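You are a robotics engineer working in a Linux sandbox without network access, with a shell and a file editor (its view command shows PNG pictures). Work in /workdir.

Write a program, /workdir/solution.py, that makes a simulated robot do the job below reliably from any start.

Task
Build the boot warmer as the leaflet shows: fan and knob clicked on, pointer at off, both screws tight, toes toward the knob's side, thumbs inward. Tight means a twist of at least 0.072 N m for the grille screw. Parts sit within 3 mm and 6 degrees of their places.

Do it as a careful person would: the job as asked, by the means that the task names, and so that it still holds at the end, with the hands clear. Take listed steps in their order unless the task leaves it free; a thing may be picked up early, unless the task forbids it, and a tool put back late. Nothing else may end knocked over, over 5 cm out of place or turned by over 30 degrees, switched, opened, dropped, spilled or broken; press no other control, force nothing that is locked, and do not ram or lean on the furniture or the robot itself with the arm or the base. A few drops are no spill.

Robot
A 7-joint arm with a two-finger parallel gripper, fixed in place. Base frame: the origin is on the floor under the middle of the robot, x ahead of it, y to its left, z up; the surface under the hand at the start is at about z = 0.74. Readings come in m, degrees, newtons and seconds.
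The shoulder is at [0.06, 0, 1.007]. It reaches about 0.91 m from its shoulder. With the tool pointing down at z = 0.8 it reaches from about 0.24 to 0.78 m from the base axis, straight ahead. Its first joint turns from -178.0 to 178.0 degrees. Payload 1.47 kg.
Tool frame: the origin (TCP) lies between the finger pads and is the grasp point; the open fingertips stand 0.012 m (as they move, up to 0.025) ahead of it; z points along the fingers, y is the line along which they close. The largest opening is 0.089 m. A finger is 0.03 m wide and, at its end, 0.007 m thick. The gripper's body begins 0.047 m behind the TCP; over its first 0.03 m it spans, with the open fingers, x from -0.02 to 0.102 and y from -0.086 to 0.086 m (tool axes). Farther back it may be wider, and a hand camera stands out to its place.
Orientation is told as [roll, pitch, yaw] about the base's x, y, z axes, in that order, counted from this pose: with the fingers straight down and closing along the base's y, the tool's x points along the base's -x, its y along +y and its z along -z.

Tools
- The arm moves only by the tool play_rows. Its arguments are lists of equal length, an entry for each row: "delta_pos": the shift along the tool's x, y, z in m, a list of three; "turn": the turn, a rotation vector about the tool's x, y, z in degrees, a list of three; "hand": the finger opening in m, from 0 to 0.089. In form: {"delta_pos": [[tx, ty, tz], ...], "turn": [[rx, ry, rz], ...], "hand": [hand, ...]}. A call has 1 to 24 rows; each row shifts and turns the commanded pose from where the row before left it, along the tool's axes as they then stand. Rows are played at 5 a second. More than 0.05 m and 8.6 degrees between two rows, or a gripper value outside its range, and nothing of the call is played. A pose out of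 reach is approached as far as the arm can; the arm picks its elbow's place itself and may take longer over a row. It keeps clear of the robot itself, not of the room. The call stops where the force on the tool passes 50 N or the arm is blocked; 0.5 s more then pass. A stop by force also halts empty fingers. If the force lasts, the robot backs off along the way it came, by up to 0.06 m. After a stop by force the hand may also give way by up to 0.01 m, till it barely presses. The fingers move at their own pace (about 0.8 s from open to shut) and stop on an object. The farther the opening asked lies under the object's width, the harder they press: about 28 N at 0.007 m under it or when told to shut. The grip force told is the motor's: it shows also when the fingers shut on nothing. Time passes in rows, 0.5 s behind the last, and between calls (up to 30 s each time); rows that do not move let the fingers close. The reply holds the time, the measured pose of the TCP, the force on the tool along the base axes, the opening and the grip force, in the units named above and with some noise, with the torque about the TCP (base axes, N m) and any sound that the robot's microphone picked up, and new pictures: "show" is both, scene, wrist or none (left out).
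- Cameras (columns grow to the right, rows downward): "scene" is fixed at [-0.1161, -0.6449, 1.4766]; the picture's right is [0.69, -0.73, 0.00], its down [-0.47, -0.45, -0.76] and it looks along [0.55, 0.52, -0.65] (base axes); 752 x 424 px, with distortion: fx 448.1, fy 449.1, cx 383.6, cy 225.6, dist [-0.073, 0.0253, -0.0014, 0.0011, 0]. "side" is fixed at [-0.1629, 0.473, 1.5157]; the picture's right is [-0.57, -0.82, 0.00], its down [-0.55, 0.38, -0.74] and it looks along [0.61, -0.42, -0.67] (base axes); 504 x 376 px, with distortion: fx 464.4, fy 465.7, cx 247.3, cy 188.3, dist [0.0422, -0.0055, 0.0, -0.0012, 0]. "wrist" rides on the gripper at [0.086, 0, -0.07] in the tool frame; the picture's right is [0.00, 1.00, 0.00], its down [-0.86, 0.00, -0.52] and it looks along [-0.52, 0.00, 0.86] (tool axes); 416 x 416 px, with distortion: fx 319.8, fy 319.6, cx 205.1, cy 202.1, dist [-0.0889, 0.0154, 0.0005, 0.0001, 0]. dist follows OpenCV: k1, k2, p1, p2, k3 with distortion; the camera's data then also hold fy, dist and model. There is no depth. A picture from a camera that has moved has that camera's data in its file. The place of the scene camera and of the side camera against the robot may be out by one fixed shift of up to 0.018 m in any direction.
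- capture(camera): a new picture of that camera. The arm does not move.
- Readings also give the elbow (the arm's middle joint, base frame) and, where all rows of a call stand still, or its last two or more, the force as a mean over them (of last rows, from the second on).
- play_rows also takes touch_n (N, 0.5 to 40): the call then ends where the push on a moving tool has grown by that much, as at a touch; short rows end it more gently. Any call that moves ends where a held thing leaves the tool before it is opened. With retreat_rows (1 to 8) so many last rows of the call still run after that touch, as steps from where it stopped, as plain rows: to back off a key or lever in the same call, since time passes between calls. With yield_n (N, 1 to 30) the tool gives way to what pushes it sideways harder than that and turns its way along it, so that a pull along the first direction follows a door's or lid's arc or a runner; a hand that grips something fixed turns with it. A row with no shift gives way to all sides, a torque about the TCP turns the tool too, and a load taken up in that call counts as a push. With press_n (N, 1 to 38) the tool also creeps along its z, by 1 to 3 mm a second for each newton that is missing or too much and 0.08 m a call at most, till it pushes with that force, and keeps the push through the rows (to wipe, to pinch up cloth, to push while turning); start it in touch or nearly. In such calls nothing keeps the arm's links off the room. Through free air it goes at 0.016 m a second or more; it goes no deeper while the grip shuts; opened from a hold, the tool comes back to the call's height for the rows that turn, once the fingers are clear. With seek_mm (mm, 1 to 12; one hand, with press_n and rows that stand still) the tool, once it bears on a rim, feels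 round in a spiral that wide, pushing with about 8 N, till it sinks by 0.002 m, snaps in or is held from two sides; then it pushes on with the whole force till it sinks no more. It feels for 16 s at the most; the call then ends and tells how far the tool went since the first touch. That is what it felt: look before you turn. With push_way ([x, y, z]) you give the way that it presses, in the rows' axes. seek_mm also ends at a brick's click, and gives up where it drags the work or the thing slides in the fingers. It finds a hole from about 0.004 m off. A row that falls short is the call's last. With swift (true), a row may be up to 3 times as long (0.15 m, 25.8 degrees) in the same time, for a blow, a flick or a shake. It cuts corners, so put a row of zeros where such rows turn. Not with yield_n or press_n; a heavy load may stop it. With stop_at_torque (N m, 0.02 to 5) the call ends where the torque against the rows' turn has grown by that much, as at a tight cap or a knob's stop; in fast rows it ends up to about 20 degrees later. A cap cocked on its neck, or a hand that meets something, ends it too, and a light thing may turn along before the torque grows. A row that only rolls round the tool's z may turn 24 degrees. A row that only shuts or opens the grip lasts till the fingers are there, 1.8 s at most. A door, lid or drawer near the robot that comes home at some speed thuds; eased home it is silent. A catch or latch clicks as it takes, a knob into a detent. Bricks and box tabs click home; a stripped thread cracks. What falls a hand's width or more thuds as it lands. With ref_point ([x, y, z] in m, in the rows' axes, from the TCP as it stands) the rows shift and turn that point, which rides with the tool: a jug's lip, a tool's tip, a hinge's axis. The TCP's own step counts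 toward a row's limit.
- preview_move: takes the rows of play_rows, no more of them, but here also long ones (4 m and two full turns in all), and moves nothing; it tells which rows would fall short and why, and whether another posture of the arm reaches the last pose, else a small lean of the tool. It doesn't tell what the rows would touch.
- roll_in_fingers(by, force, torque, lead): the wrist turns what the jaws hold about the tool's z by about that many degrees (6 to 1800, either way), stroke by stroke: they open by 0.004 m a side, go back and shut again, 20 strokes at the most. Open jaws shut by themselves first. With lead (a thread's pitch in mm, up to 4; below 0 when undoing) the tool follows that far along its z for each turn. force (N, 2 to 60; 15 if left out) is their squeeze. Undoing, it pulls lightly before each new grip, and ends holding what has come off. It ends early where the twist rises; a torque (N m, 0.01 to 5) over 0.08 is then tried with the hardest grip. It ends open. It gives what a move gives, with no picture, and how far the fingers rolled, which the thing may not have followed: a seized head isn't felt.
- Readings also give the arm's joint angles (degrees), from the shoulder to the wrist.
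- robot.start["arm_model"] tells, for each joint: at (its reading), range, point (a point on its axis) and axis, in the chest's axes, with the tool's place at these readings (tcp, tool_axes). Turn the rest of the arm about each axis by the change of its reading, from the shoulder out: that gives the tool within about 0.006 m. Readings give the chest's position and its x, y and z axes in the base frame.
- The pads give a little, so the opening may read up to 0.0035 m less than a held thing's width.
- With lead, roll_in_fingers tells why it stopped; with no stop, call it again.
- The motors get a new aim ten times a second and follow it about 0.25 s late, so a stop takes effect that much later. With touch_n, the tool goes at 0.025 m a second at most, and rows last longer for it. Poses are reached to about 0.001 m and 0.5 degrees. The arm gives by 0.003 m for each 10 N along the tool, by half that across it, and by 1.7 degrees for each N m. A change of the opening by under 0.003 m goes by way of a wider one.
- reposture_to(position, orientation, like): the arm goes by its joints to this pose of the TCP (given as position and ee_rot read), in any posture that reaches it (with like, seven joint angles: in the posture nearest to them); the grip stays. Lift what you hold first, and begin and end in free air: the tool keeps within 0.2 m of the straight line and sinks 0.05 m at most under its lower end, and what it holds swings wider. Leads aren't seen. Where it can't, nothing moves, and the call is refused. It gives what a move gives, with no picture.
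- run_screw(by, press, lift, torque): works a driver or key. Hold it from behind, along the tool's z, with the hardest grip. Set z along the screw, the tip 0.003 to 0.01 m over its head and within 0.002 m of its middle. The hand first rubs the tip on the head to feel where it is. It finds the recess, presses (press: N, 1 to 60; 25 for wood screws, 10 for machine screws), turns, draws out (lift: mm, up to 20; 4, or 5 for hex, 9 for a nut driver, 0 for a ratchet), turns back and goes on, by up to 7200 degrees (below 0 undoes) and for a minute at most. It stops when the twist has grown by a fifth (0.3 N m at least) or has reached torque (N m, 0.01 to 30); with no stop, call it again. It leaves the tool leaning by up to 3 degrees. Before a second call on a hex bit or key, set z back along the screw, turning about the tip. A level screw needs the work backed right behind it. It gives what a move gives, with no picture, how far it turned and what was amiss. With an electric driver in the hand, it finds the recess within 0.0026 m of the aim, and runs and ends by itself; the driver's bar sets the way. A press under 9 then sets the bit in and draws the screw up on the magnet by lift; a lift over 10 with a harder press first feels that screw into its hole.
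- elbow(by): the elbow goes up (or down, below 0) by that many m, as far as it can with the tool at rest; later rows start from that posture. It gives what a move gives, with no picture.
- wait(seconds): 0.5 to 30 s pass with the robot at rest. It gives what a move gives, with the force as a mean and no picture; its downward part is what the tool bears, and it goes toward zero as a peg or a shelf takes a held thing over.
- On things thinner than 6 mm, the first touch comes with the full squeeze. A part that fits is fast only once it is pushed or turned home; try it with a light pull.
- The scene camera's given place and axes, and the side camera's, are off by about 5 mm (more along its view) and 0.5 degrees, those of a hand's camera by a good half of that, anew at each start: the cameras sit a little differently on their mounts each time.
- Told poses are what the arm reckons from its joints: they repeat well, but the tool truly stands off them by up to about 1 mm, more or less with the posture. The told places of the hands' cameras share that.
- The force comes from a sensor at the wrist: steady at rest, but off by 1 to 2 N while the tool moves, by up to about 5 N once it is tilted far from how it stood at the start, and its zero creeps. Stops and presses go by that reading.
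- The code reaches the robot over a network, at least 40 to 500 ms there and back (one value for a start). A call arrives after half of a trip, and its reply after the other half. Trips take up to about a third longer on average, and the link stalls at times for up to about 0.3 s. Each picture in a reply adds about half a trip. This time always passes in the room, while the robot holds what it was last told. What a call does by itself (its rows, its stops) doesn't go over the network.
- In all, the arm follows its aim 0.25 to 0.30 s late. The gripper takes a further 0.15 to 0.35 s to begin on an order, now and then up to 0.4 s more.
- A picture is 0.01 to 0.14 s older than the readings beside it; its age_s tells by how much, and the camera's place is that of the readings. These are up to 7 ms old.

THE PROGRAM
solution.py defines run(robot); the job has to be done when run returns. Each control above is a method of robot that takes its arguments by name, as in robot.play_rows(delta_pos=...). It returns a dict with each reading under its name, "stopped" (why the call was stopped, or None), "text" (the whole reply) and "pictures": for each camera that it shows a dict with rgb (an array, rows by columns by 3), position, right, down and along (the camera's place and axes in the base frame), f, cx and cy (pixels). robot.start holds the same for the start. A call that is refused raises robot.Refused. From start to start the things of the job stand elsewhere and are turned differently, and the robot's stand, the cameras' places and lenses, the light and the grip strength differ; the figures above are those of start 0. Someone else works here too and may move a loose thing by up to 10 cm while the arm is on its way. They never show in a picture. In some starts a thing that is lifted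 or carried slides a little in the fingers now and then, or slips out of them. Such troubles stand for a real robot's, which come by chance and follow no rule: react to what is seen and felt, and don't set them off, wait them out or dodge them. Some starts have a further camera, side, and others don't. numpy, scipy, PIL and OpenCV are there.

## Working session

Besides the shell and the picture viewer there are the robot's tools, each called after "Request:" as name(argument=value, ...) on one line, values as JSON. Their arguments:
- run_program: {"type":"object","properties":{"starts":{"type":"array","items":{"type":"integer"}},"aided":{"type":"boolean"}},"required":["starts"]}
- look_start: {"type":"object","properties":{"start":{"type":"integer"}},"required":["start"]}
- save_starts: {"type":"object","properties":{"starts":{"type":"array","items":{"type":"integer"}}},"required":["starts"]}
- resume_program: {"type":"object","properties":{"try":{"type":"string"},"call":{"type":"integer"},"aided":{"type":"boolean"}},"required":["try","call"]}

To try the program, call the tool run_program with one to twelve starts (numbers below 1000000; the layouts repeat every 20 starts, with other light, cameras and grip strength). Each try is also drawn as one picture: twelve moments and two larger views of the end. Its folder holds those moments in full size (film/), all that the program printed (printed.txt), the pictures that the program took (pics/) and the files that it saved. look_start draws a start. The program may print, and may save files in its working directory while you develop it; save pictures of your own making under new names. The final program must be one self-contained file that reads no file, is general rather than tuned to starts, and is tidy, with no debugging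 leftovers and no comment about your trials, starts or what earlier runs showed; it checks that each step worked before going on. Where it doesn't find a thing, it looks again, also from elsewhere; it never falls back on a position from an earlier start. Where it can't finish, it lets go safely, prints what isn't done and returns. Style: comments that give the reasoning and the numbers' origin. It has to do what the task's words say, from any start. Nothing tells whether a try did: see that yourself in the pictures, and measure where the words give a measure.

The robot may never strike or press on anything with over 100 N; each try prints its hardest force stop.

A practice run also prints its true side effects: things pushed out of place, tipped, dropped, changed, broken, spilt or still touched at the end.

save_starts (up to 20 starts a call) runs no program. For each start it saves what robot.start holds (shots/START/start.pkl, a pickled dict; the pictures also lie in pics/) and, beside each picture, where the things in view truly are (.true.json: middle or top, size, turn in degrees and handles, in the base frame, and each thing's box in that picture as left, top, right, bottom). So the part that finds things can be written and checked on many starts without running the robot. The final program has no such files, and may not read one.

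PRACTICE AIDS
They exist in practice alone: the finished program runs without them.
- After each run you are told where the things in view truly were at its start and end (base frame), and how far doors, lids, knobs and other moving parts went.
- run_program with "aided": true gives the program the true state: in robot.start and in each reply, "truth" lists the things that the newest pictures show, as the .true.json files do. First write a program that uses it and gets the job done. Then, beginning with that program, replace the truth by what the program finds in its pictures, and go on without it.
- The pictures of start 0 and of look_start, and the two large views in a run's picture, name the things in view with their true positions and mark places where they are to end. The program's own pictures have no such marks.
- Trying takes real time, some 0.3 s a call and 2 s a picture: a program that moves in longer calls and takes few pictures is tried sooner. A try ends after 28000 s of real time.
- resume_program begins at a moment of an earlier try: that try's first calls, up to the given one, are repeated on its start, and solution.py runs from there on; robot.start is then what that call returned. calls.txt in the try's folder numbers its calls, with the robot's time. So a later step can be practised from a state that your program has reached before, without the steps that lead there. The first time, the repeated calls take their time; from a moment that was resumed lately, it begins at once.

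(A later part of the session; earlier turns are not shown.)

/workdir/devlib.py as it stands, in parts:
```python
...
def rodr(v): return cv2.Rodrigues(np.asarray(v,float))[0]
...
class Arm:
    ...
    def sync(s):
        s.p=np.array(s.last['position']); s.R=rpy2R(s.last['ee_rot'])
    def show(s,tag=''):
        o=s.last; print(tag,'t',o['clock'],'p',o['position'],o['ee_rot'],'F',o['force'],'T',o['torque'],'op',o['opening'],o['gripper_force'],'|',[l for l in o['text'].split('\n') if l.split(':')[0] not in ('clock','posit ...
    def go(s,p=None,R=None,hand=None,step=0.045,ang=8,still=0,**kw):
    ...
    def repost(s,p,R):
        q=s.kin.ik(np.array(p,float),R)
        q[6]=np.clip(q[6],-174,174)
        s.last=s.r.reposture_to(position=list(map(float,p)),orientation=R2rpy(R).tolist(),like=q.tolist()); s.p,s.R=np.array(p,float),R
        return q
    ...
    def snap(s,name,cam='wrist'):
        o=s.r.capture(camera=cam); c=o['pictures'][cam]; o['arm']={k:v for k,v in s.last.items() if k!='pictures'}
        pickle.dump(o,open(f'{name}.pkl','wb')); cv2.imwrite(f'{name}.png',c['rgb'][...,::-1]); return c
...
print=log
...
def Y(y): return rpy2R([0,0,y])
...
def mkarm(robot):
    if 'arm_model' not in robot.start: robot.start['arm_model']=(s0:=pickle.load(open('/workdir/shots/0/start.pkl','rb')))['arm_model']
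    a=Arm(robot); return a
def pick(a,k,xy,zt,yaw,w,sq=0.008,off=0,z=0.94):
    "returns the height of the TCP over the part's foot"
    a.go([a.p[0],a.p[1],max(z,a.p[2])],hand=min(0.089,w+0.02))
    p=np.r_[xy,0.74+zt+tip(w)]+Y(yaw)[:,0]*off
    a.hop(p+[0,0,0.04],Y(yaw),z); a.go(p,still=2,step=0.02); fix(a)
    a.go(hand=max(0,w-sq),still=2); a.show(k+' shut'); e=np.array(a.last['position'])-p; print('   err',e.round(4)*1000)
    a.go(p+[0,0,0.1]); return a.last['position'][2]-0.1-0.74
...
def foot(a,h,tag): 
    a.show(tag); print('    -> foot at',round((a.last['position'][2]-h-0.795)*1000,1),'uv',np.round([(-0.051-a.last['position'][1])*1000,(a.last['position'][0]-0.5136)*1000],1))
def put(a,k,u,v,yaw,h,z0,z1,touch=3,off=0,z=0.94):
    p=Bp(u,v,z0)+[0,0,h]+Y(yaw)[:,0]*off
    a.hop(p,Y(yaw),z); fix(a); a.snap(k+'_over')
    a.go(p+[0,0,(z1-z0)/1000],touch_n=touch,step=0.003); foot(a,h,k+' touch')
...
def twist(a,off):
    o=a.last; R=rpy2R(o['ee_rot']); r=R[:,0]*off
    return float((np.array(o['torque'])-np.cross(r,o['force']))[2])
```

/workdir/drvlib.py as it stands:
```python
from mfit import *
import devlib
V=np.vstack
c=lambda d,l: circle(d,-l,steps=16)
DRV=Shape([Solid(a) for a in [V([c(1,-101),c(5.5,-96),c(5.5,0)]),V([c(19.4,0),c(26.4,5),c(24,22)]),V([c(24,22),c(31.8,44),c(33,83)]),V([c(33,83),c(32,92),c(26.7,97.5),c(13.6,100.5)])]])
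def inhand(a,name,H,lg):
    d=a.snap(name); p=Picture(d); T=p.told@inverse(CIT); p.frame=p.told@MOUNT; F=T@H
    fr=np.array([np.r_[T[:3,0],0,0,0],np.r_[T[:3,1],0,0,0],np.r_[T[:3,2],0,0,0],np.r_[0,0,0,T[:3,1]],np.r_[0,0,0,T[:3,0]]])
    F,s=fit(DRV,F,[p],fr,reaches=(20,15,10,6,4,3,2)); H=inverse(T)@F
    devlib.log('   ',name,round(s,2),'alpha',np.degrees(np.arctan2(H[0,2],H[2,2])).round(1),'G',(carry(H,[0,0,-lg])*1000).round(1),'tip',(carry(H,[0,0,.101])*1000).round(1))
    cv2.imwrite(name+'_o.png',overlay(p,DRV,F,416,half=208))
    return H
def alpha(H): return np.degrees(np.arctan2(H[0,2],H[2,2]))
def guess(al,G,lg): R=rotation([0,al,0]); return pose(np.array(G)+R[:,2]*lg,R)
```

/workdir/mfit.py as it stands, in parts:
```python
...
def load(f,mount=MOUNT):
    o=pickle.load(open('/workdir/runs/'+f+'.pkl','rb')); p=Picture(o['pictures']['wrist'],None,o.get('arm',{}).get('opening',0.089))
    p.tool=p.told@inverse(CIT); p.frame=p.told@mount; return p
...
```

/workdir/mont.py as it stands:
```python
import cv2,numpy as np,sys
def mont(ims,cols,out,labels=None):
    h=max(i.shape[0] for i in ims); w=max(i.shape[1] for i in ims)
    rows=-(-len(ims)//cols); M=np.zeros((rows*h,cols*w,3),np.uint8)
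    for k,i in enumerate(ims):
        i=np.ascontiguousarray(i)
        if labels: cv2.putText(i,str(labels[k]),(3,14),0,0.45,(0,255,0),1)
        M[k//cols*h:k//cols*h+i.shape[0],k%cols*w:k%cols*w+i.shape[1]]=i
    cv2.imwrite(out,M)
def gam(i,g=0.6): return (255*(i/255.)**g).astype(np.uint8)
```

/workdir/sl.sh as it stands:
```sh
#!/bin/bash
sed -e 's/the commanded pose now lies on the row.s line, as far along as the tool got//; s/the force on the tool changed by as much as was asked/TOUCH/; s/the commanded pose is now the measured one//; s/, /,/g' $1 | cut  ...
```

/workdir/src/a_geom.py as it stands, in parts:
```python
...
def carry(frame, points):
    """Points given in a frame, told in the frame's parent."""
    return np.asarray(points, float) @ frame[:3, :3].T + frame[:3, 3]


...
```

```bash
cd /workdir && cat > solution.py <<'E'
import sys; sys.path.insert(0,'/workdir')
from devlib import *
def scr(robot):
    c=robot.capture(camera='wrist'); return [t['yaw'] for t in c['truth'] if 'screw' in t['name']][0]
def run(robot):
    a=mkarm(robot); off=0.011; z=[0,0,0]
    P0=a.p+a.R[:,0]*off; print(P0,scr(robot))
    def at(y): R=Y(y); return P0-R[:,0]*off,R
    for s in range(5):
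        a.go(hand=0.0125,still=1); a.sync()
        a.go(*at(205),ang=8,still=1); a.go(hand=0.001,still=1); L=[]
        for i in range(12):
            a.last=o=robot.play_rows(delta_pos=[z],turn=[[0,0,4]],hand=[0.001],ref_point=[off,0,0])
            L.append(f"{scr(robot):.0f}:{twist(a,off):.2f}/{o['torque'][2]:.2f}/{o['opening']*1000:.1f}")
        print(*L); a.sync()
E
```

```text
(no output)
```

Request:
resume_program(try="runs/012_start0", call=211, aided=true)

```text
start 0: the program ran to its end; ended at 487 s after 136 calls; force stops 0; side effects: bd screw0 is still touched; picture: runs/024_start0/film.png
truly, at the start (base frame, m): filter pad middle [0.338, -0.38, 0.748], turned 76.0 degrees; fan grille middle [0.382, -0.262, 0.752], turned -107.0 degrees; scent pod middle [0.359, 0.294, 0.758], turned 134.0 degrees; boot tube middle [0.306, 0.187, 0.795], turned 103.0 degrees; drip collar middle [0.575, 0.331, 0.746], turned -77.0 degrees; boot nozzle middle [0.563, 0.184, 0.77], turned -45.0 degrees; glove tube middle [0.353, 0.351, 0.772], turned 153.0 degrees; glove nozzle middle [0.511, -0.255, 0.775], turned 150.0 degrees; scent pod middle [0.397, 0.423, 0.758], turned 121.0 degrees; boot tube middle [0.382, 0.086, 0.795], turned -9.0 degrees; drip collar middle [0.419, 0.2, 0.746], turned 31.0 degrees; boot nozzle middle [0.678, 0.398, 0.77], turned -114.0 degrees; glove tube middle [0.6, 0.26, 0.772], turned -13.0 degrees; glove nozzle middle [0.723, -0.33, 0.775], turned -73.0 degrees; fan wheel middle [0.435, -0.505, 0.752], turned 93.0 degrees; grille screw middle [0.595, -0.372, 0.75], turned -135.0 degrees
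truly, at the end (base frame, m): filter pad middle [0.529, -0.051, 0.795], turned 90.0 degrees; fan grille middle [0.53, -0.05, 0.807], turned -90.0 degrees; scent pod middle [0.359, 0.294, 0.758], turned 134.0 degrees; boot tube middle [0.306, 0.187, 0.795], turned 103.0 degrees; drip collar middle [0.575, 0.331, 0.746], turned -77.0 degrees; boot nozzle middle [0.563, 0.184, 0.77], turned -45.0 degrees; glove tube middle [0.353, 0.351, 0.772], turned 153.0 degrees; glove nozzle middle [0.511, -0.255, 0.775], turned 150.0 degrees; scent pod middle [0.397, 0.423, 0.758], turned 121.0 degrees; boot tube middle [0.382, 0.086, 0.795], turned -9.0 degrees; drip collar middle [0.419, 0.2, 0.746], turned 31.0 degrees; boot nozzle middle [0.678, 0.398, 0.77], turned -114.0 degrees; glove tube middle [0.6, 0.26, 0.772], turned -13.0 degrees; glove nozzle middle [0.723, -0.33, 0.775], turned -73.0 degrees; fan wheel middle [0.529, -0.05, 0.772], turned 93.0 degrees; grille screw middle [0.485, -0.05, 0.793], turned -65.0 degrees
```

```bash
cd /workdir && cat runs/024_start0/log.txt
```

```text
[ 0.4846612  -0.05086617  0.8240616 ] -23.0
-27:0.02/0.04/8.7 -31:0.03/0.05/8.7 -35:0.03/0.05/8.7 -39:0.03/0.05/8.7 -43:0.03/0.06/8.7 -47:0.04/0.06/8.7 -51:0.05/0.07/8.7 -54:0.05/0.07/8.7 -56:0.05/0.07/8.7 -57:0.03/0.05/8.7 -58:0.03/0.06/8.7 -58:0.01/0.04/8.7
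-59:0.03/0.01/8.7 -59:0.03/0.01/8.7 -59:0.02/0.01/8.7 -59:-0.01/-0.02/8.7 -59:0.04/0.02/8.7 -59:0.04/0.03/8.7 -59:0.04/0.03/8.7 -60:0.07/0.06/8.7 -60:0.08/0.08/8.7 -60:0.07/0.07/8.7 -60:-0.00/0.00/8.7 -60:0.00/0.00/8.7
-60:0.04/0.03/8.7 -60:0.02/0.02/8.7 -60:0.03/0.03/8.7 -60:0.02/0.03/8.7 -60:0.03/0.04/8.7 -61:0.05/0.05/8.7 -61:0.06/0.06/8.7 -62:0.11/0.11/8.7 -62:0.04/0.04/8.7 -62:0.05/0.05/8.7 -62:-0.00/-0.01/8.7 -62:0.04/0.04/8.7
-62:0.05/0.04/8.7 -63:0.03/0.02/8.7 -63:0.05/0.05/8.7 -63:0.03/0.01/8.7 -63:-0.00/-0.02/8.7 -63:0.05/0.03/8.7 -63:0.07/0.04/8.7 -63:0.09/0.07/8.7 -63:0.06/0.04/8.7 -64:0.06/0.05/8.7 -64:0.06/0.04/8.7 -64:0.02/0.00/8.7
-64:0.03/0.02/8.7 -64:0.03/0.02/8.7 -64:0.03/0.02/8.7 -64:-0.01/-0.02/8.7 -64:0.00/-0.01/8.7 -64:0.01/0.00/8.7 -64:0.05/0.03/8.7 -64:0.07/0.06/8.7 -64:0.10/0.09/8.7 -65:0.06/0.05/8.7 -65:0.04/0.03/8.7 -65:0.03/0.01/8.7
```

```bash
cd /workdir && cat > solution.py <<'E'
import sys; sys.path.insert(0,'/workdir')
from drvlib import *
from devlib import *
def tr(robot,n,near):
    c=robot.capture(camera='wrist'); L=[t for t in c['truth'] if n in t['name']]
    if L: t=min(L,key=lambda t:np.linalg.norm(np.array(t['centre'][:2])-near[:2])); print('    TRUTH',t['name'],t['centre'],t['yaw'],t['tilt'],np.round((np.array(t['foot_top_z'])-0.795)*1000))
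def rel(a,robot,k,n,w):
    a.go(hand=w,still=2); a.sync(); p=a.p.copy(); a.go(a.p+[0,0,0.07]); a.snap(k+'_done'); tr(robot,n,p)
def run(robot):
    a=mkarm(robot); a.hand=0.0; lg=0.05
    H=pickle.load(open('/workdir/runs/018_start0/H.pkl','rb'))
    a.go(a.p+[0,0,0.05]); H=inhand(a,'b0',H,lg)
    hd=np.radians(92.1); d=np.array([np.cos(hd),np.sin(hd),0]); T=np.array([0.3126,-0.0011,0.741])+0.101*d; G=carry(H,[0,0,-lg]); L=0.151
    def at(tilt,slope,T):
        R=Y(92.1-180)@rodr([0,np.radians(tilt),0]); s=np.radians(slope)
        return T-L*(d*np.cos(s)-UP*np.sin(s))-R@G,R
    a.repost(*at(0,90,T+[0,0,0.1])); a.go(*at(45,45,T+[0,0,0.03])); a.go(*at(45,45,T+[0,0,-0.005]),touch_n=1.5); a.show('tip down')
    for k in range(1,11):
        a.go(*at(45*(1-k/10),45-38*k/10,T),still=1); a.show(f'back{k}')
    a.go(a.p+[0,0,-0.012],touch_n=3); a.show('down'); a.snap('b1')
    a.go(hand=0.05,still=2); a.sync(); a.go(a.p+[0,0,0.1]); a.snap('b2')
    # knob
    h=pick(a,'knob',(0.3430,-0.5157),0.006,100,0.032)
    put(a,'knob',0,-66,0+0*180+0,h,22,-3,touch=3) if False else put(a,'knob',0,-66,0+0,h,22,-3,touch=3)
    a.go(a.p+[0,0,-0.002],touch_n=8); foot(a,h,'knob push')
    a.go(a.p+[0,0,-0.008],touch_n=12); foot(a,h,'knob push')
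    a.snap('knob_on'); rel(a,robot,'knob','knob',0.044)
    # pod
    h=pick(a,'pod',(0.397,0.4223),0.022,121.5+90,0.006)
    put(a,'pod',-92,51,180,h,8,-45,touch=3)
    a.go(a.p+[0,0,-0.003],touch_n=6); foot(a,h,'pod push')
    rel(a,robot,'pod','pod',0.012)
E
python3 - <<'E'
import re
s=open('/workdir/solution.py').read()
# knob: pointer (-x of the part, yaw 10) must end along -u, i.e. part yaw -90: the tool turns by -100
s=s.replace("h=pick(a,'knob',(0.3430,-0.5157),0.006,100,0.032)","h=pick(a,'knob',(0.3430,-0.5157),0.006,190,0.032)").replace("put(a,'knob',0,-66,0+0*180+0,h,22,-3,touch=3) if False else put(a,'knob',0,-66,0+0,h,22,-3,touch=3)","put(a,'knob',0,-66,90,h,22,-3,touch=3)")
open('/workdir/solution.py','w').write(s)
E
```

```text
(no output)
```

Request:
resume_program(try="runs/019_start0", call=138, aided=true)

```text
start 0: the program ran to its end; ended at 464 s after 57 calls; force stops 0; side effects: none; picture: runs/025_start0/film.png
truly, at the start (base frame, m): filter pad middle [0.338, -0.38, 0.748], turned 76.0 degrees; fan grille middle [0.382, -0.262, 0.752], turned -107.0 degrees; scent pod middle [0.359, 0.294, 0.758], turned 134.0 degrees; boot tube middle [0.306, 0.187, 0.795], turned 103.0 degrees; drip collar middle [0.575, 0.331, 0.746], turned -77.0 degrees; boot nozzle middle [0.563, 0.184, 0.77], turned -45.0 degrees; glove tube middle [0.353, 0.351, 0.772], turned 153.0 degrees; glove nozzle middle [0.511, -0.255, 0.775], turned 150.0 degrees; scent pod middle [0.397, 0.423, 0.758], turned 121.0 degrees; boot tube middle [0.382, 0.086, 0.795], turned -9.0 degrees; drip collar middle [0.419, 0.2, 0.746], turned 31.0 degrees; boot nozzle middle [0.678, 0.398, 0.77], turned -114.0 degrees; glove tube middle [0.6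, 0.26, 0.772], turned -13.0 degrees; glove nozzle middle [0.723, -0.33, 0.775], turned -73.0 degrees; fan wheel middle [0.435, -0.505, 0.752], turned 93.0 degrees; grille screw middle [0.595, -0.372, 0.75], turned -135.0 degrees
truly, at the end (base frame, m): filter pad middle [0.529, -0.051, 0.795], turned 90.0 degrees; fan grille middle [0.529, -0.051, 0.807], turned -90.0 degrees; scent pod middle [0.359, 0.294, 0.758], turned 134.0 degrees; boot tube middle [0.306, 0.187, 0.795], turned 103.0 degrees; drip collar middle [0.575, 0.331, 0.746], turned -77.0 degrees; boot nozzle middle [0.563, 0.184, 0.77], turned -45.0 degrees; glove tube middle [0.353, 0.351, 0.772], turned 153.0 degrees; glove nozzle middle [0.511, -0.255, 0.775], turned 150.0 degrees; scent pod middle [0.564, 0.041, 0.782], turned 91.0 degrees; boot tube middle [0.382, 0.086, 0.795], turned -9.0 degrees; drip collar middle [0.419, 0.2, 0.746], turned 31.0 degrees; boot nozzle middle [0.678, 0.398, 0.77], turned -114.0 degrees; glove tube middle [0.6, 0.26, 0.772], turned -13.0 degrees; glove nozzle middle [0.723, -0.33, 0.775], turned -73.0 degrees; grille screw middle [0.485, -0.051, 0.793], turned -61.0 degrees; grille screw middle [0.507, -0.345, 0.75], turned -56.0 degrees
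```

```bash
cd /workdir && R=$(ls -d runs/0*_start0 | tail -1); echo $R; ./sl.sh $R/log.txt 210 | sed -e 's/ t [0-9.]* p//'; python3 -c "
import cv2,glob
from mont import *
N='b1 b2 knob_over knob_on knob_done pod_over pod_done'.split()
ims=[gam(cv2.imread(f'$R/{n}.png'),.7) for n in N]
mont(ims,4,'v/a.png',N)"
```

```text
runs/025_start0
    b0 0.58 alpha -2.5 G [ 1.1 -0.6 20.4] tip [ -5.5  -2.3 171.2]
tip down [0.3143,-0.022,0.8686] [0.0,45.0,-87.7] F [-0.6,0.4,-1.0] T [-0.07,-0.07,-0.04] op 0.0315 27.6 | ["stopped in row 1: TOUCH; "]
back1 [0.3133,-0.0279,0.8553] [-0.2,41.1,-88.3] F [-0.3,0.2,1.1] T [0.21,0.05,0.07] op 0.0315 27.6 | []
back2 [0.3141,-0.0332,0.8491] [-0.1,36.3,-88.1] F [-0.3,-0.1,1.0] T [0.14,-0.04,-0.01] op 0.0315 28.5 | []
back3 [0.3142,-0.0375,0.8417] [0.1,31.8,-88.1] F [-0.3,-0.5,1.0] T [0.16,-0.08,-0.05] op 0.0315 27.6 | []
back4 [0.3146,-0.0407,0.8341] [0.0,27.1,-88.2] F [-0.3,-0.4,0.9] T [0.09,-0.08,-0.05] op 0.0315 28.1 | []
back5 [0.3144,-0.0453,0.8257] [0.2,23.1,-88.1] F [-0.7,-0.5,0.8] T [0.21,-0.09,-0.01] op 0.0315 27.9 | []
back6 [0.3144,-0.0477,0.8169] [0.1,18.6,-88.2] F [-0.4,-0.1,0.9] T [0.08,-0.08,-0.02] op 0.0315 28.1 | []
back7 [0.3147,-0.0494,0.8082] [0.1,14.1,-88.1] F [-0.3,0.2,0.7] T [0.08,-0.04,0.01] op 0.0315 28.2 | []
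back8 [0.3147,-0.0501,0.7993] [0.0,9.3,-88.2] F [-0.2,0.4,0.5] T [0.02,-0.06,-0.02] op 0.0315 27.7 | []
back9 [0.3144,-0.0505,0.7895] [0.2,4.7,-88.2] F [0.1,0.2,0.4] T [0.07,-0.03,-0.03] op 0.0315 27.7 | []
back10 [0.3146,-0.0514,0.7799] [-0.1,0.1,-88.2] F [-0.3,0.2,-0.5] T [-0.02,-0.06,0.0] op 0.0315 27.7 | []
down [0.3143,-0.0507,0.7712] [-0.1,0.0,-88.2] F [-0.3,0.1,-0.6] T [-0.04,-0.03,0.02] op 0.0315 28.2 | ["stopped in row 1: TOUCH; "]
knob shut [0.3429,-0.5157,0.7706] [-0.1,0.0,-170.0] F [-0.6,0.0,0.2] T [0.0,-0.1,0.02] op 0.032 26.8 | ['mean force: [-0.49,0.21,0.0]']
   err [-0.1  0.   0.1]
knob touch [0.4481,-0.051,0.8259] [0.0,0.0,90.0] F [2.1,1.4,-2.9] T [-0.1,-0.23,0.07] op 0.032 27.5 | ['heard: snap',"stopped in row 9: TOUCH; "]
    -> foot at 0.6 uv [  0.  -65.5]
knob push [0.4481,-0.051,0.8259] [0.0,0.0,90.0] F [0.9,2.5,2.4] T [-0.02,-0.12,0.04] op 0.032 27.2 | []
    -> foot at 0.6 uv [  0.  -65.5]
knob push [0.4484,-0.0511,0.8252] [0.1,0.0,89.9] F [0.9,0.9,-0.3] T [-0.09,-0.14,0.03] op 0.032 27.5 | ["stopped in row 1: TOUCH; "]
    -> foot at -0.1 uv [  0.1 -65.2]
pod shut [0.3971,0.4226,0.7865] [0.0,0.2,-148.4] F [0.2,0.1,-0.1] T [-0.01,0.02,0.02] op 0.006 27.2 | ['mean force: [0.02,0.08,-0.18]']
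   err [ 0.1  0.3 -0.1]
pod touch [0.565,0.0408,0.8402] [0.1,0.0,179.8] F [-0.4,0.0,0.0] T [0.01,-0.01,0.02] op 0.006 27.4 | ["stopped in row 5: TOUCH; "]
    -> foot at -1.8 uv [-91.8  51.4]
pod push [0.5645,0.0407,0.8391] [0.1,0.0,179.8] F [-1.0,0.3,0.3] T [-0.02,-0.06,0.02] op 0.006 27.3 | ["stopped in row 1: TOUCH; "]
    -> foot at -2.9 uv [-91.7  50.9]
    TRUTH scent pod [0.564,0.041,0.782] 91.0 0 [-31.   5.]
```

View /workdir/v/a.png

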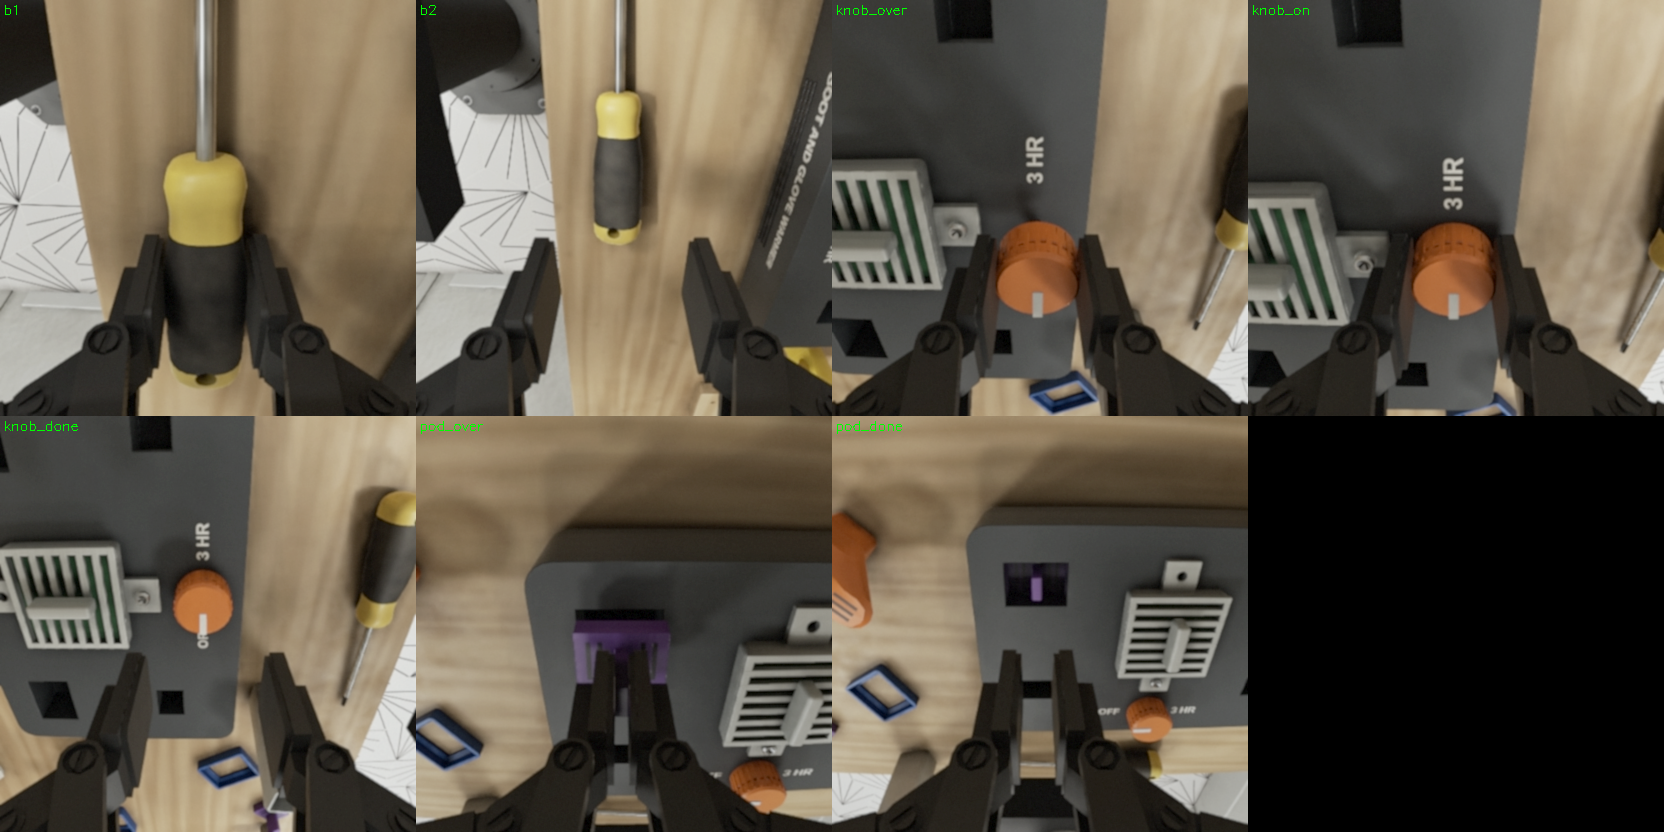

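```bash
cd /workdir; ls; ls src runs; cat devlib.py; cat solution.py
```

```text
__pycache__
bcal.py
camlib.py
devlib.py
drvlib.py
m1.py
m2.py
m3.py
mfit.py
mont.py
ov.py
pics
runs
shots
sl.sh
solution.py
src
start0
v
runs:
002_start1
003_start0
004_start0
005_start0
006_start0
007_start0
008_start0
009_start0
010_start0
011_start0
012_start0
013_start0
014_start0
015_start0
016_start0
017_start0
018_start0
019_start0
020_start0
021_start0
022_start0
023_start0
023_start1
023_start10
023_start11
023_start2
023_start3
023_start4
023_start5
023_start6
023_start7
023_start8
023_start9
024_start0
025_start0

src:
a_geom.py
b0_hand.py
c_edges.py
import numpy as np, cv2, pickle, time
from scipy.spatial.transform import Rotation as Rot
R0=np.diag([-1.,1.,-1.])
def rpy2R(rpy): return Rot.from_euler('xyz',rpy,degrees=True).as_matrix()@R0
def R2rpy(R): return Rot.from_matrix(R@R0.T).as_euler('xyz',degrees=True)
def rodr(v): return cv2.Rodrigues(np.asarray(v,float))[0]
def rlog(R): return Rot.from_matrix(R).as_rotvec()
def wrap(a,p=360): return (a+p/2)%p-p/2
class Kin:
    def __init__(s,start):
        m=start['arm_model']; c=np.array(start['chest position']); A=np.array(start['chest axes']).T
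        s.at=np.array(m['at']); s.lim=np.array(m['range']); s.pt=np.array(m['point'])@A.T+c; s.ax=np.array(m['axis'])@A.T
        s.ax/=np.linalg.norm(s.ax,axis=1,keepdims=True)
        s.p=A@m['tcp']+c; s.R=Rot.from_matrix(A@np.array(m['tool_axes']).T).as_matrix()
    def fk(s,q):
        R=np.eye(3); t=np.zeros(3); P=[];A=[]
        for i in range(7):
            P.append(R@s.pt[i]+t); A.append(R@s.ax[i])
            Q=rodr(s.ax[i]*np.radians(q[i]-s.at[i])); t=t+R@(s.pt[i]-Q@s.pt[i]); R=R@Q
        return R@s.p+t,R@s.R,np.array(P),np.array(A)
    def ik(s,p,R):
        az=np.degrees(np.arctan2(p[1],p[0]-0.06)); yaw=np.degrees(np.arctan2(-R[0,1],R[1,1]))
        q=np.array([az,0,0,105,0,75,wrap(az-yaw+180)]); free=[0,1,3,4,5,6]
        for it in range(60):
            a,B,P,A=s.fk(q); e=np.r_[p-a,0.3*rlog(R@B.T)]
            if np.linalg.norm(e)<1e-5: q[6]=wrap(q[6]); return q
            J=np.vstack([np.cross(A,a-P).T,0.3*A.T])[:,free]
            d=J.T@np.linalg.solve(J@J.T+1e-4*np.eye(6),e)
            q[free]+=np.degrees(d)*min(1,0.4/np.abs(d).max())
        return None
class Arm:
    def __init__(s,robot):
        s.r=robot; s.last=robot.start; s.sync(); s.hand=min(0.089,robot.start['opening']); s.kin=Kin(robot.start)
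    def sync(s):
        s.p=np.array(s.last['position']); s.R=rpy2R(s.last['ee_rot'])
    def show(s,tag=''):
        o=s.last; print(tag,'t',o['clock'],'p',o['position'],o['ee_rot'],'F',o['force'],'T',o['torque'],'op',o['opening'],o['gripper_force'],'|',[l for l in o['text'].split('\n') if l.split(':')[0] not in ('clock','position','ee_rot','force','torque','opening','gripper_force','joint angles','elbow','chest position','chest axes',"joints allow a turn about the tool's z of")])
    def go(s,p=None,R=None,hand=None,step=0.045,ang=8,still=0,**kw):
        p=s.p if p is None else np.array(p,float); R=s.R if R is None else R
        if hand is not None: s.hand=hand
        rv=rlog(s.R.T@R)
        n=int(max(1,np.ceil(np.linalg.norm(p-s.p)/step),np.ceil(np.degrees(np.linalg.norm(rv))/ang)))
        d=(p-s.p)/n; Rc=s.R; rows=[]
        for i in range(n):
            rows.append(((Rc.T@d).tolist(),np.degrees(rv/n).tolist())); Rc=Rc@rodr(rv/n)
        rows+=[([0,0,0],[0,0,0])]*still
        for i in range(0,len(rows),24):
            c=rows[i:i+24]
            s.last=s.r.play_rows(delta_pos=[a for a,b in c],turn=[b for a,b in c],hand=[s.hand]*len(c),**kw)
            if s.last['stopped']: s.sync(); return s.last
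        s.p,s.R=p,R
        if np.linalg.norm(s.p-s.last['position'])>0.012 or kw.get('press_n'): 
            if not kw.get('press_n'): s.show('OFF')
            s.sync()
        return s.last
    def repost(s,p,R):
        q=s.kin.ik(np.array(p,float),R)
        q[6]=np.clip(q[6],-174,174)
        s.last=s.r.reposture_to(position=list(map(float,p)),orientation=R2rpy(R).tolist(),like=q.tolist()); s.p,s.R=np.array(p,float),R
        return q
    def hop(s,p,R,z=0.94):
        if s.p[2]<z-0.002: s.go([s.p[0],s.p[1],z])
        s.repost([p[0],p[1],max(z,p[2])],R)
        if p[2]<z: s.go(p,still=2)
    def snap(s,name,cam='wrist'):
        o=s.r.capture(camera=cam); c=o['pictures'][cam]; o['arm']={k:v for k,v in s.last.items() if k!='pictures'}
        pickle.dump(o,open(f'{name}.pkl','wb')); cv2.imwrite(f'{name}.png',c['rgb'][...,::-1]); return c
CAMP=np.array([0.086,0,-0.07]); CAMA=np.array([-0.517,0,0.856])
def view(target,dist,rpy):
    R=rpy2R(rpy); return np.array(target)-R@(CAMP+dist*CAMA),R
import builtins
_log=None
def log(*a):
    global _log
    if _log is None: _log=open('log.txt','w')
    builtins.print(*a,file=_log,flush=True)
print=log
def tip(w): return 0.012+0.055*(np.sqrt(1-((w/2-0.009)/0.055)**2)-0.7643)
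def Y(y): return rpy2R([0,0,y])
def Bp(u,v,z=0): return np.array([0.5136+v/1000,-0.0510-u/1000,0.795+z/1000])
def mkarm(robot):
    if 'arm_model' not in robot.start: robot.start['arm_model']=(s0:=pickle.load(open('/workdir/shots/0/start.pkl','rb')))['arm_model']
    a=Arm(robot); return a
def pick(a,k,xy,zt,yaw,w,sq=0.008,off=0,z=0.94):
    "returns the height of the TCP over the part's foot"
    a.go([a.p[0],a.p[1],max(z,a.p[2])],hand=min(0.089,w+0.02))
    p=np.r_[xy,0.74+zt+tip(w)]+Y(yaw)[:,0]*off
    a.hop(p+[0,0,0.04],Y(yaw),z); a.go(p,still=2,step=0.02); fix(a)
    a.go(hand=max(0,w-sq),still=2); a.show(k+' shut'); e=np.array(a.last['position'])-p; print('   err',e.round(4)*1000)
    a.go(p+[0,0,0.1]); return a.last['position'][2]-0.1-0.74
def fix(a):
    p,R=a.p.copy(),a.R.copy()
    e=p-np.array(a.last['position'])
    if np.linalg.norm(e)>0.00025:
        a.go(p+e,still=2); a.p=p
def foot(a,h,tag): 
    a.show(tag); print('    -> foot at',round((a.last['position'][2]-h-0.795)*1000,1),'uv',np.round([(-0.051-a.last['position'][1])*1000,(a.last['position'][0]-0.5136)*1000],1))
def put(a,k,u,v,yaw,h,z0,z1,touch=3,off=0,z=0.94):
    p=Bp(u,v,z0)+[0,0,h]+Y(yaw)[:,0]*off
    a.hop(p,Y(yaw),z); fix(a); a.snap(k+'_over')
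    a.go(p+[0,0,(z1-z0)/1000],touch_n=touch,step=0.003); foot(a,h,k+' touch')
def press(a,k,h,n,rows=6,**kw):
    a.go(still=rows,press_n=n,**kw); foot(a,h,f'{k} press {n} {kw}')
def strokes(a,off,half,n,shut=0.0,opn=0.0125,rows=None,**kw):
    "turn from -half to +half about the point off along the tool's x, then open and return"
    k=int(np.ceil(2*half/8.5)); z=[0,0,0]
    T=[];Hh=[]
    for i in range(n):
        T+=[z]+[[0,0,2*half/k]]*k+[z]+[[0,0,-2*half/k]]*k; Hh+=[shut]*(k+1)+[opn]*(k+1)
    a.last=a.r.play_rows(delta_pos=[z]*len(T),turn=T,hand=Hh,ref_point=[off,0,0],**kw)
def turn(a,off,by,hand,still=2,**kw):
    k=int(np.ceil(abs(by)/8.5)); z=[0,0,0]
    T=[[0,0,by/k]]*k+[z]*still
    a.last=a.r.play_rows(delta_pos=[z]*len(T),turn=T,hand=[hand]*len(T),ref_point=[off,0,0],**kw); a.hand=hand
    c=a.p+a.R[:,0]*off; a.R=a.R@rodr([0,0,np.radians(by)]); a.p=c-a.R[:,0]*off
    if a.last['stopped']: a.sync()
def twist(a,off):
    o=a.last; R=rpy2R(o['ee_rot']); r=R[:,0]*off
    return float((np.array(o['torque'])-np.cross(r,o['force']))[2])
import sys; sys.path.insert(0,'/workdir')
from drvlib import *
from devlib import *
def tr(robot,n,near):
    c=robot.capture(camera='wrist'); L=[t for t in c['truth'] if n in t['name']]
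    if L: t=min(L,key=lambda t:np.linalg.norm(np.array(t['centre'][:2])-near[:2])); print('    TRUTH',t['name'],t['centre'],t['yaw'],t['tilt'],np.round((np.array(t['foot_top_z'])-0.795)*1000))
def rel(a,robot,k,n,w):
    a.go(hand=w,still=2); a.sync(); p=a.p.copy(); a.go(a.p+[0,0,0.07]); a.snap(k+'_done'); tr(robot,n,p)
def run(robot):
    a=mkarm(robot); a.hand=0.0; lg=0.05
    H=pickle.load(open('/workdir/runs/018_start0/H.pkl','rb'))
    a.go(a.p+[0,0,0.05]); H=inhand(a,'b0',H,lg)
    hd=np.radians(92.1); d=np.array([np.cos(hd),np.sin(hd),0]); T=np.array([0.3126,-0.0011,0.741])+0.101*d; G=carry(H,[0,0,-lg]); L=0.151
    def at(tilt,slope,T):
        R=Y(92.1-180)@rodr([0,np.radians(tilt),0]); s=np.radians(slope)
        return T-L*(d*np.cos(s)-UP*np.sin(s))-R@G,R
    a.repost(*at(0,90,T+[0,0,0.1])); a.go(*at(45,45,T+[0,0,0.03])); a.go(*at(45,45,T+[0,0,-0.005]),touch_n=1.5); a.show('tip down')
    for k in range(1,11):
        a.go(*at(45*(1-k/10),45-38*k/10,T),still=1); a.show(f'back{k}')
    a.go(a.p+[0,0,-0.012],touch_n=3); a.show('down'); a.snap('b1')
    a.go(hand=0.05,still=2); a.sync(); a.go(a.p+[0,0,0.1]); a.snap('b2')
    # knob
    h=pick(a,'knob',(0.3430,-0.5157),0.006,190,0.032)
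    put(a,'knob',0,-66,90,h,22,-3,touch=3)
    a.go(a.p+[0,0,-0.002],touch_n=8); foot(a,h,'knob push')
    a.go(a.p+[0,0,-0.008],touch_n=12); foot(a,h,'knob push')
    a.snap('knob_on'); rel(a,robot,'knob','knob',0.044)
    # pod
    h=pick(a,'pod',(0.397,0.4223),0.022,121.5+90,0.006)
    put(a,'pod',-92,51,180,h,8,-45,touch=3)
    a.go(a.p+[0,0,-0.003],touch_n=6); foot(a,h,'pod push')
    rel(a,robot,'pod','pod',0.012)
```

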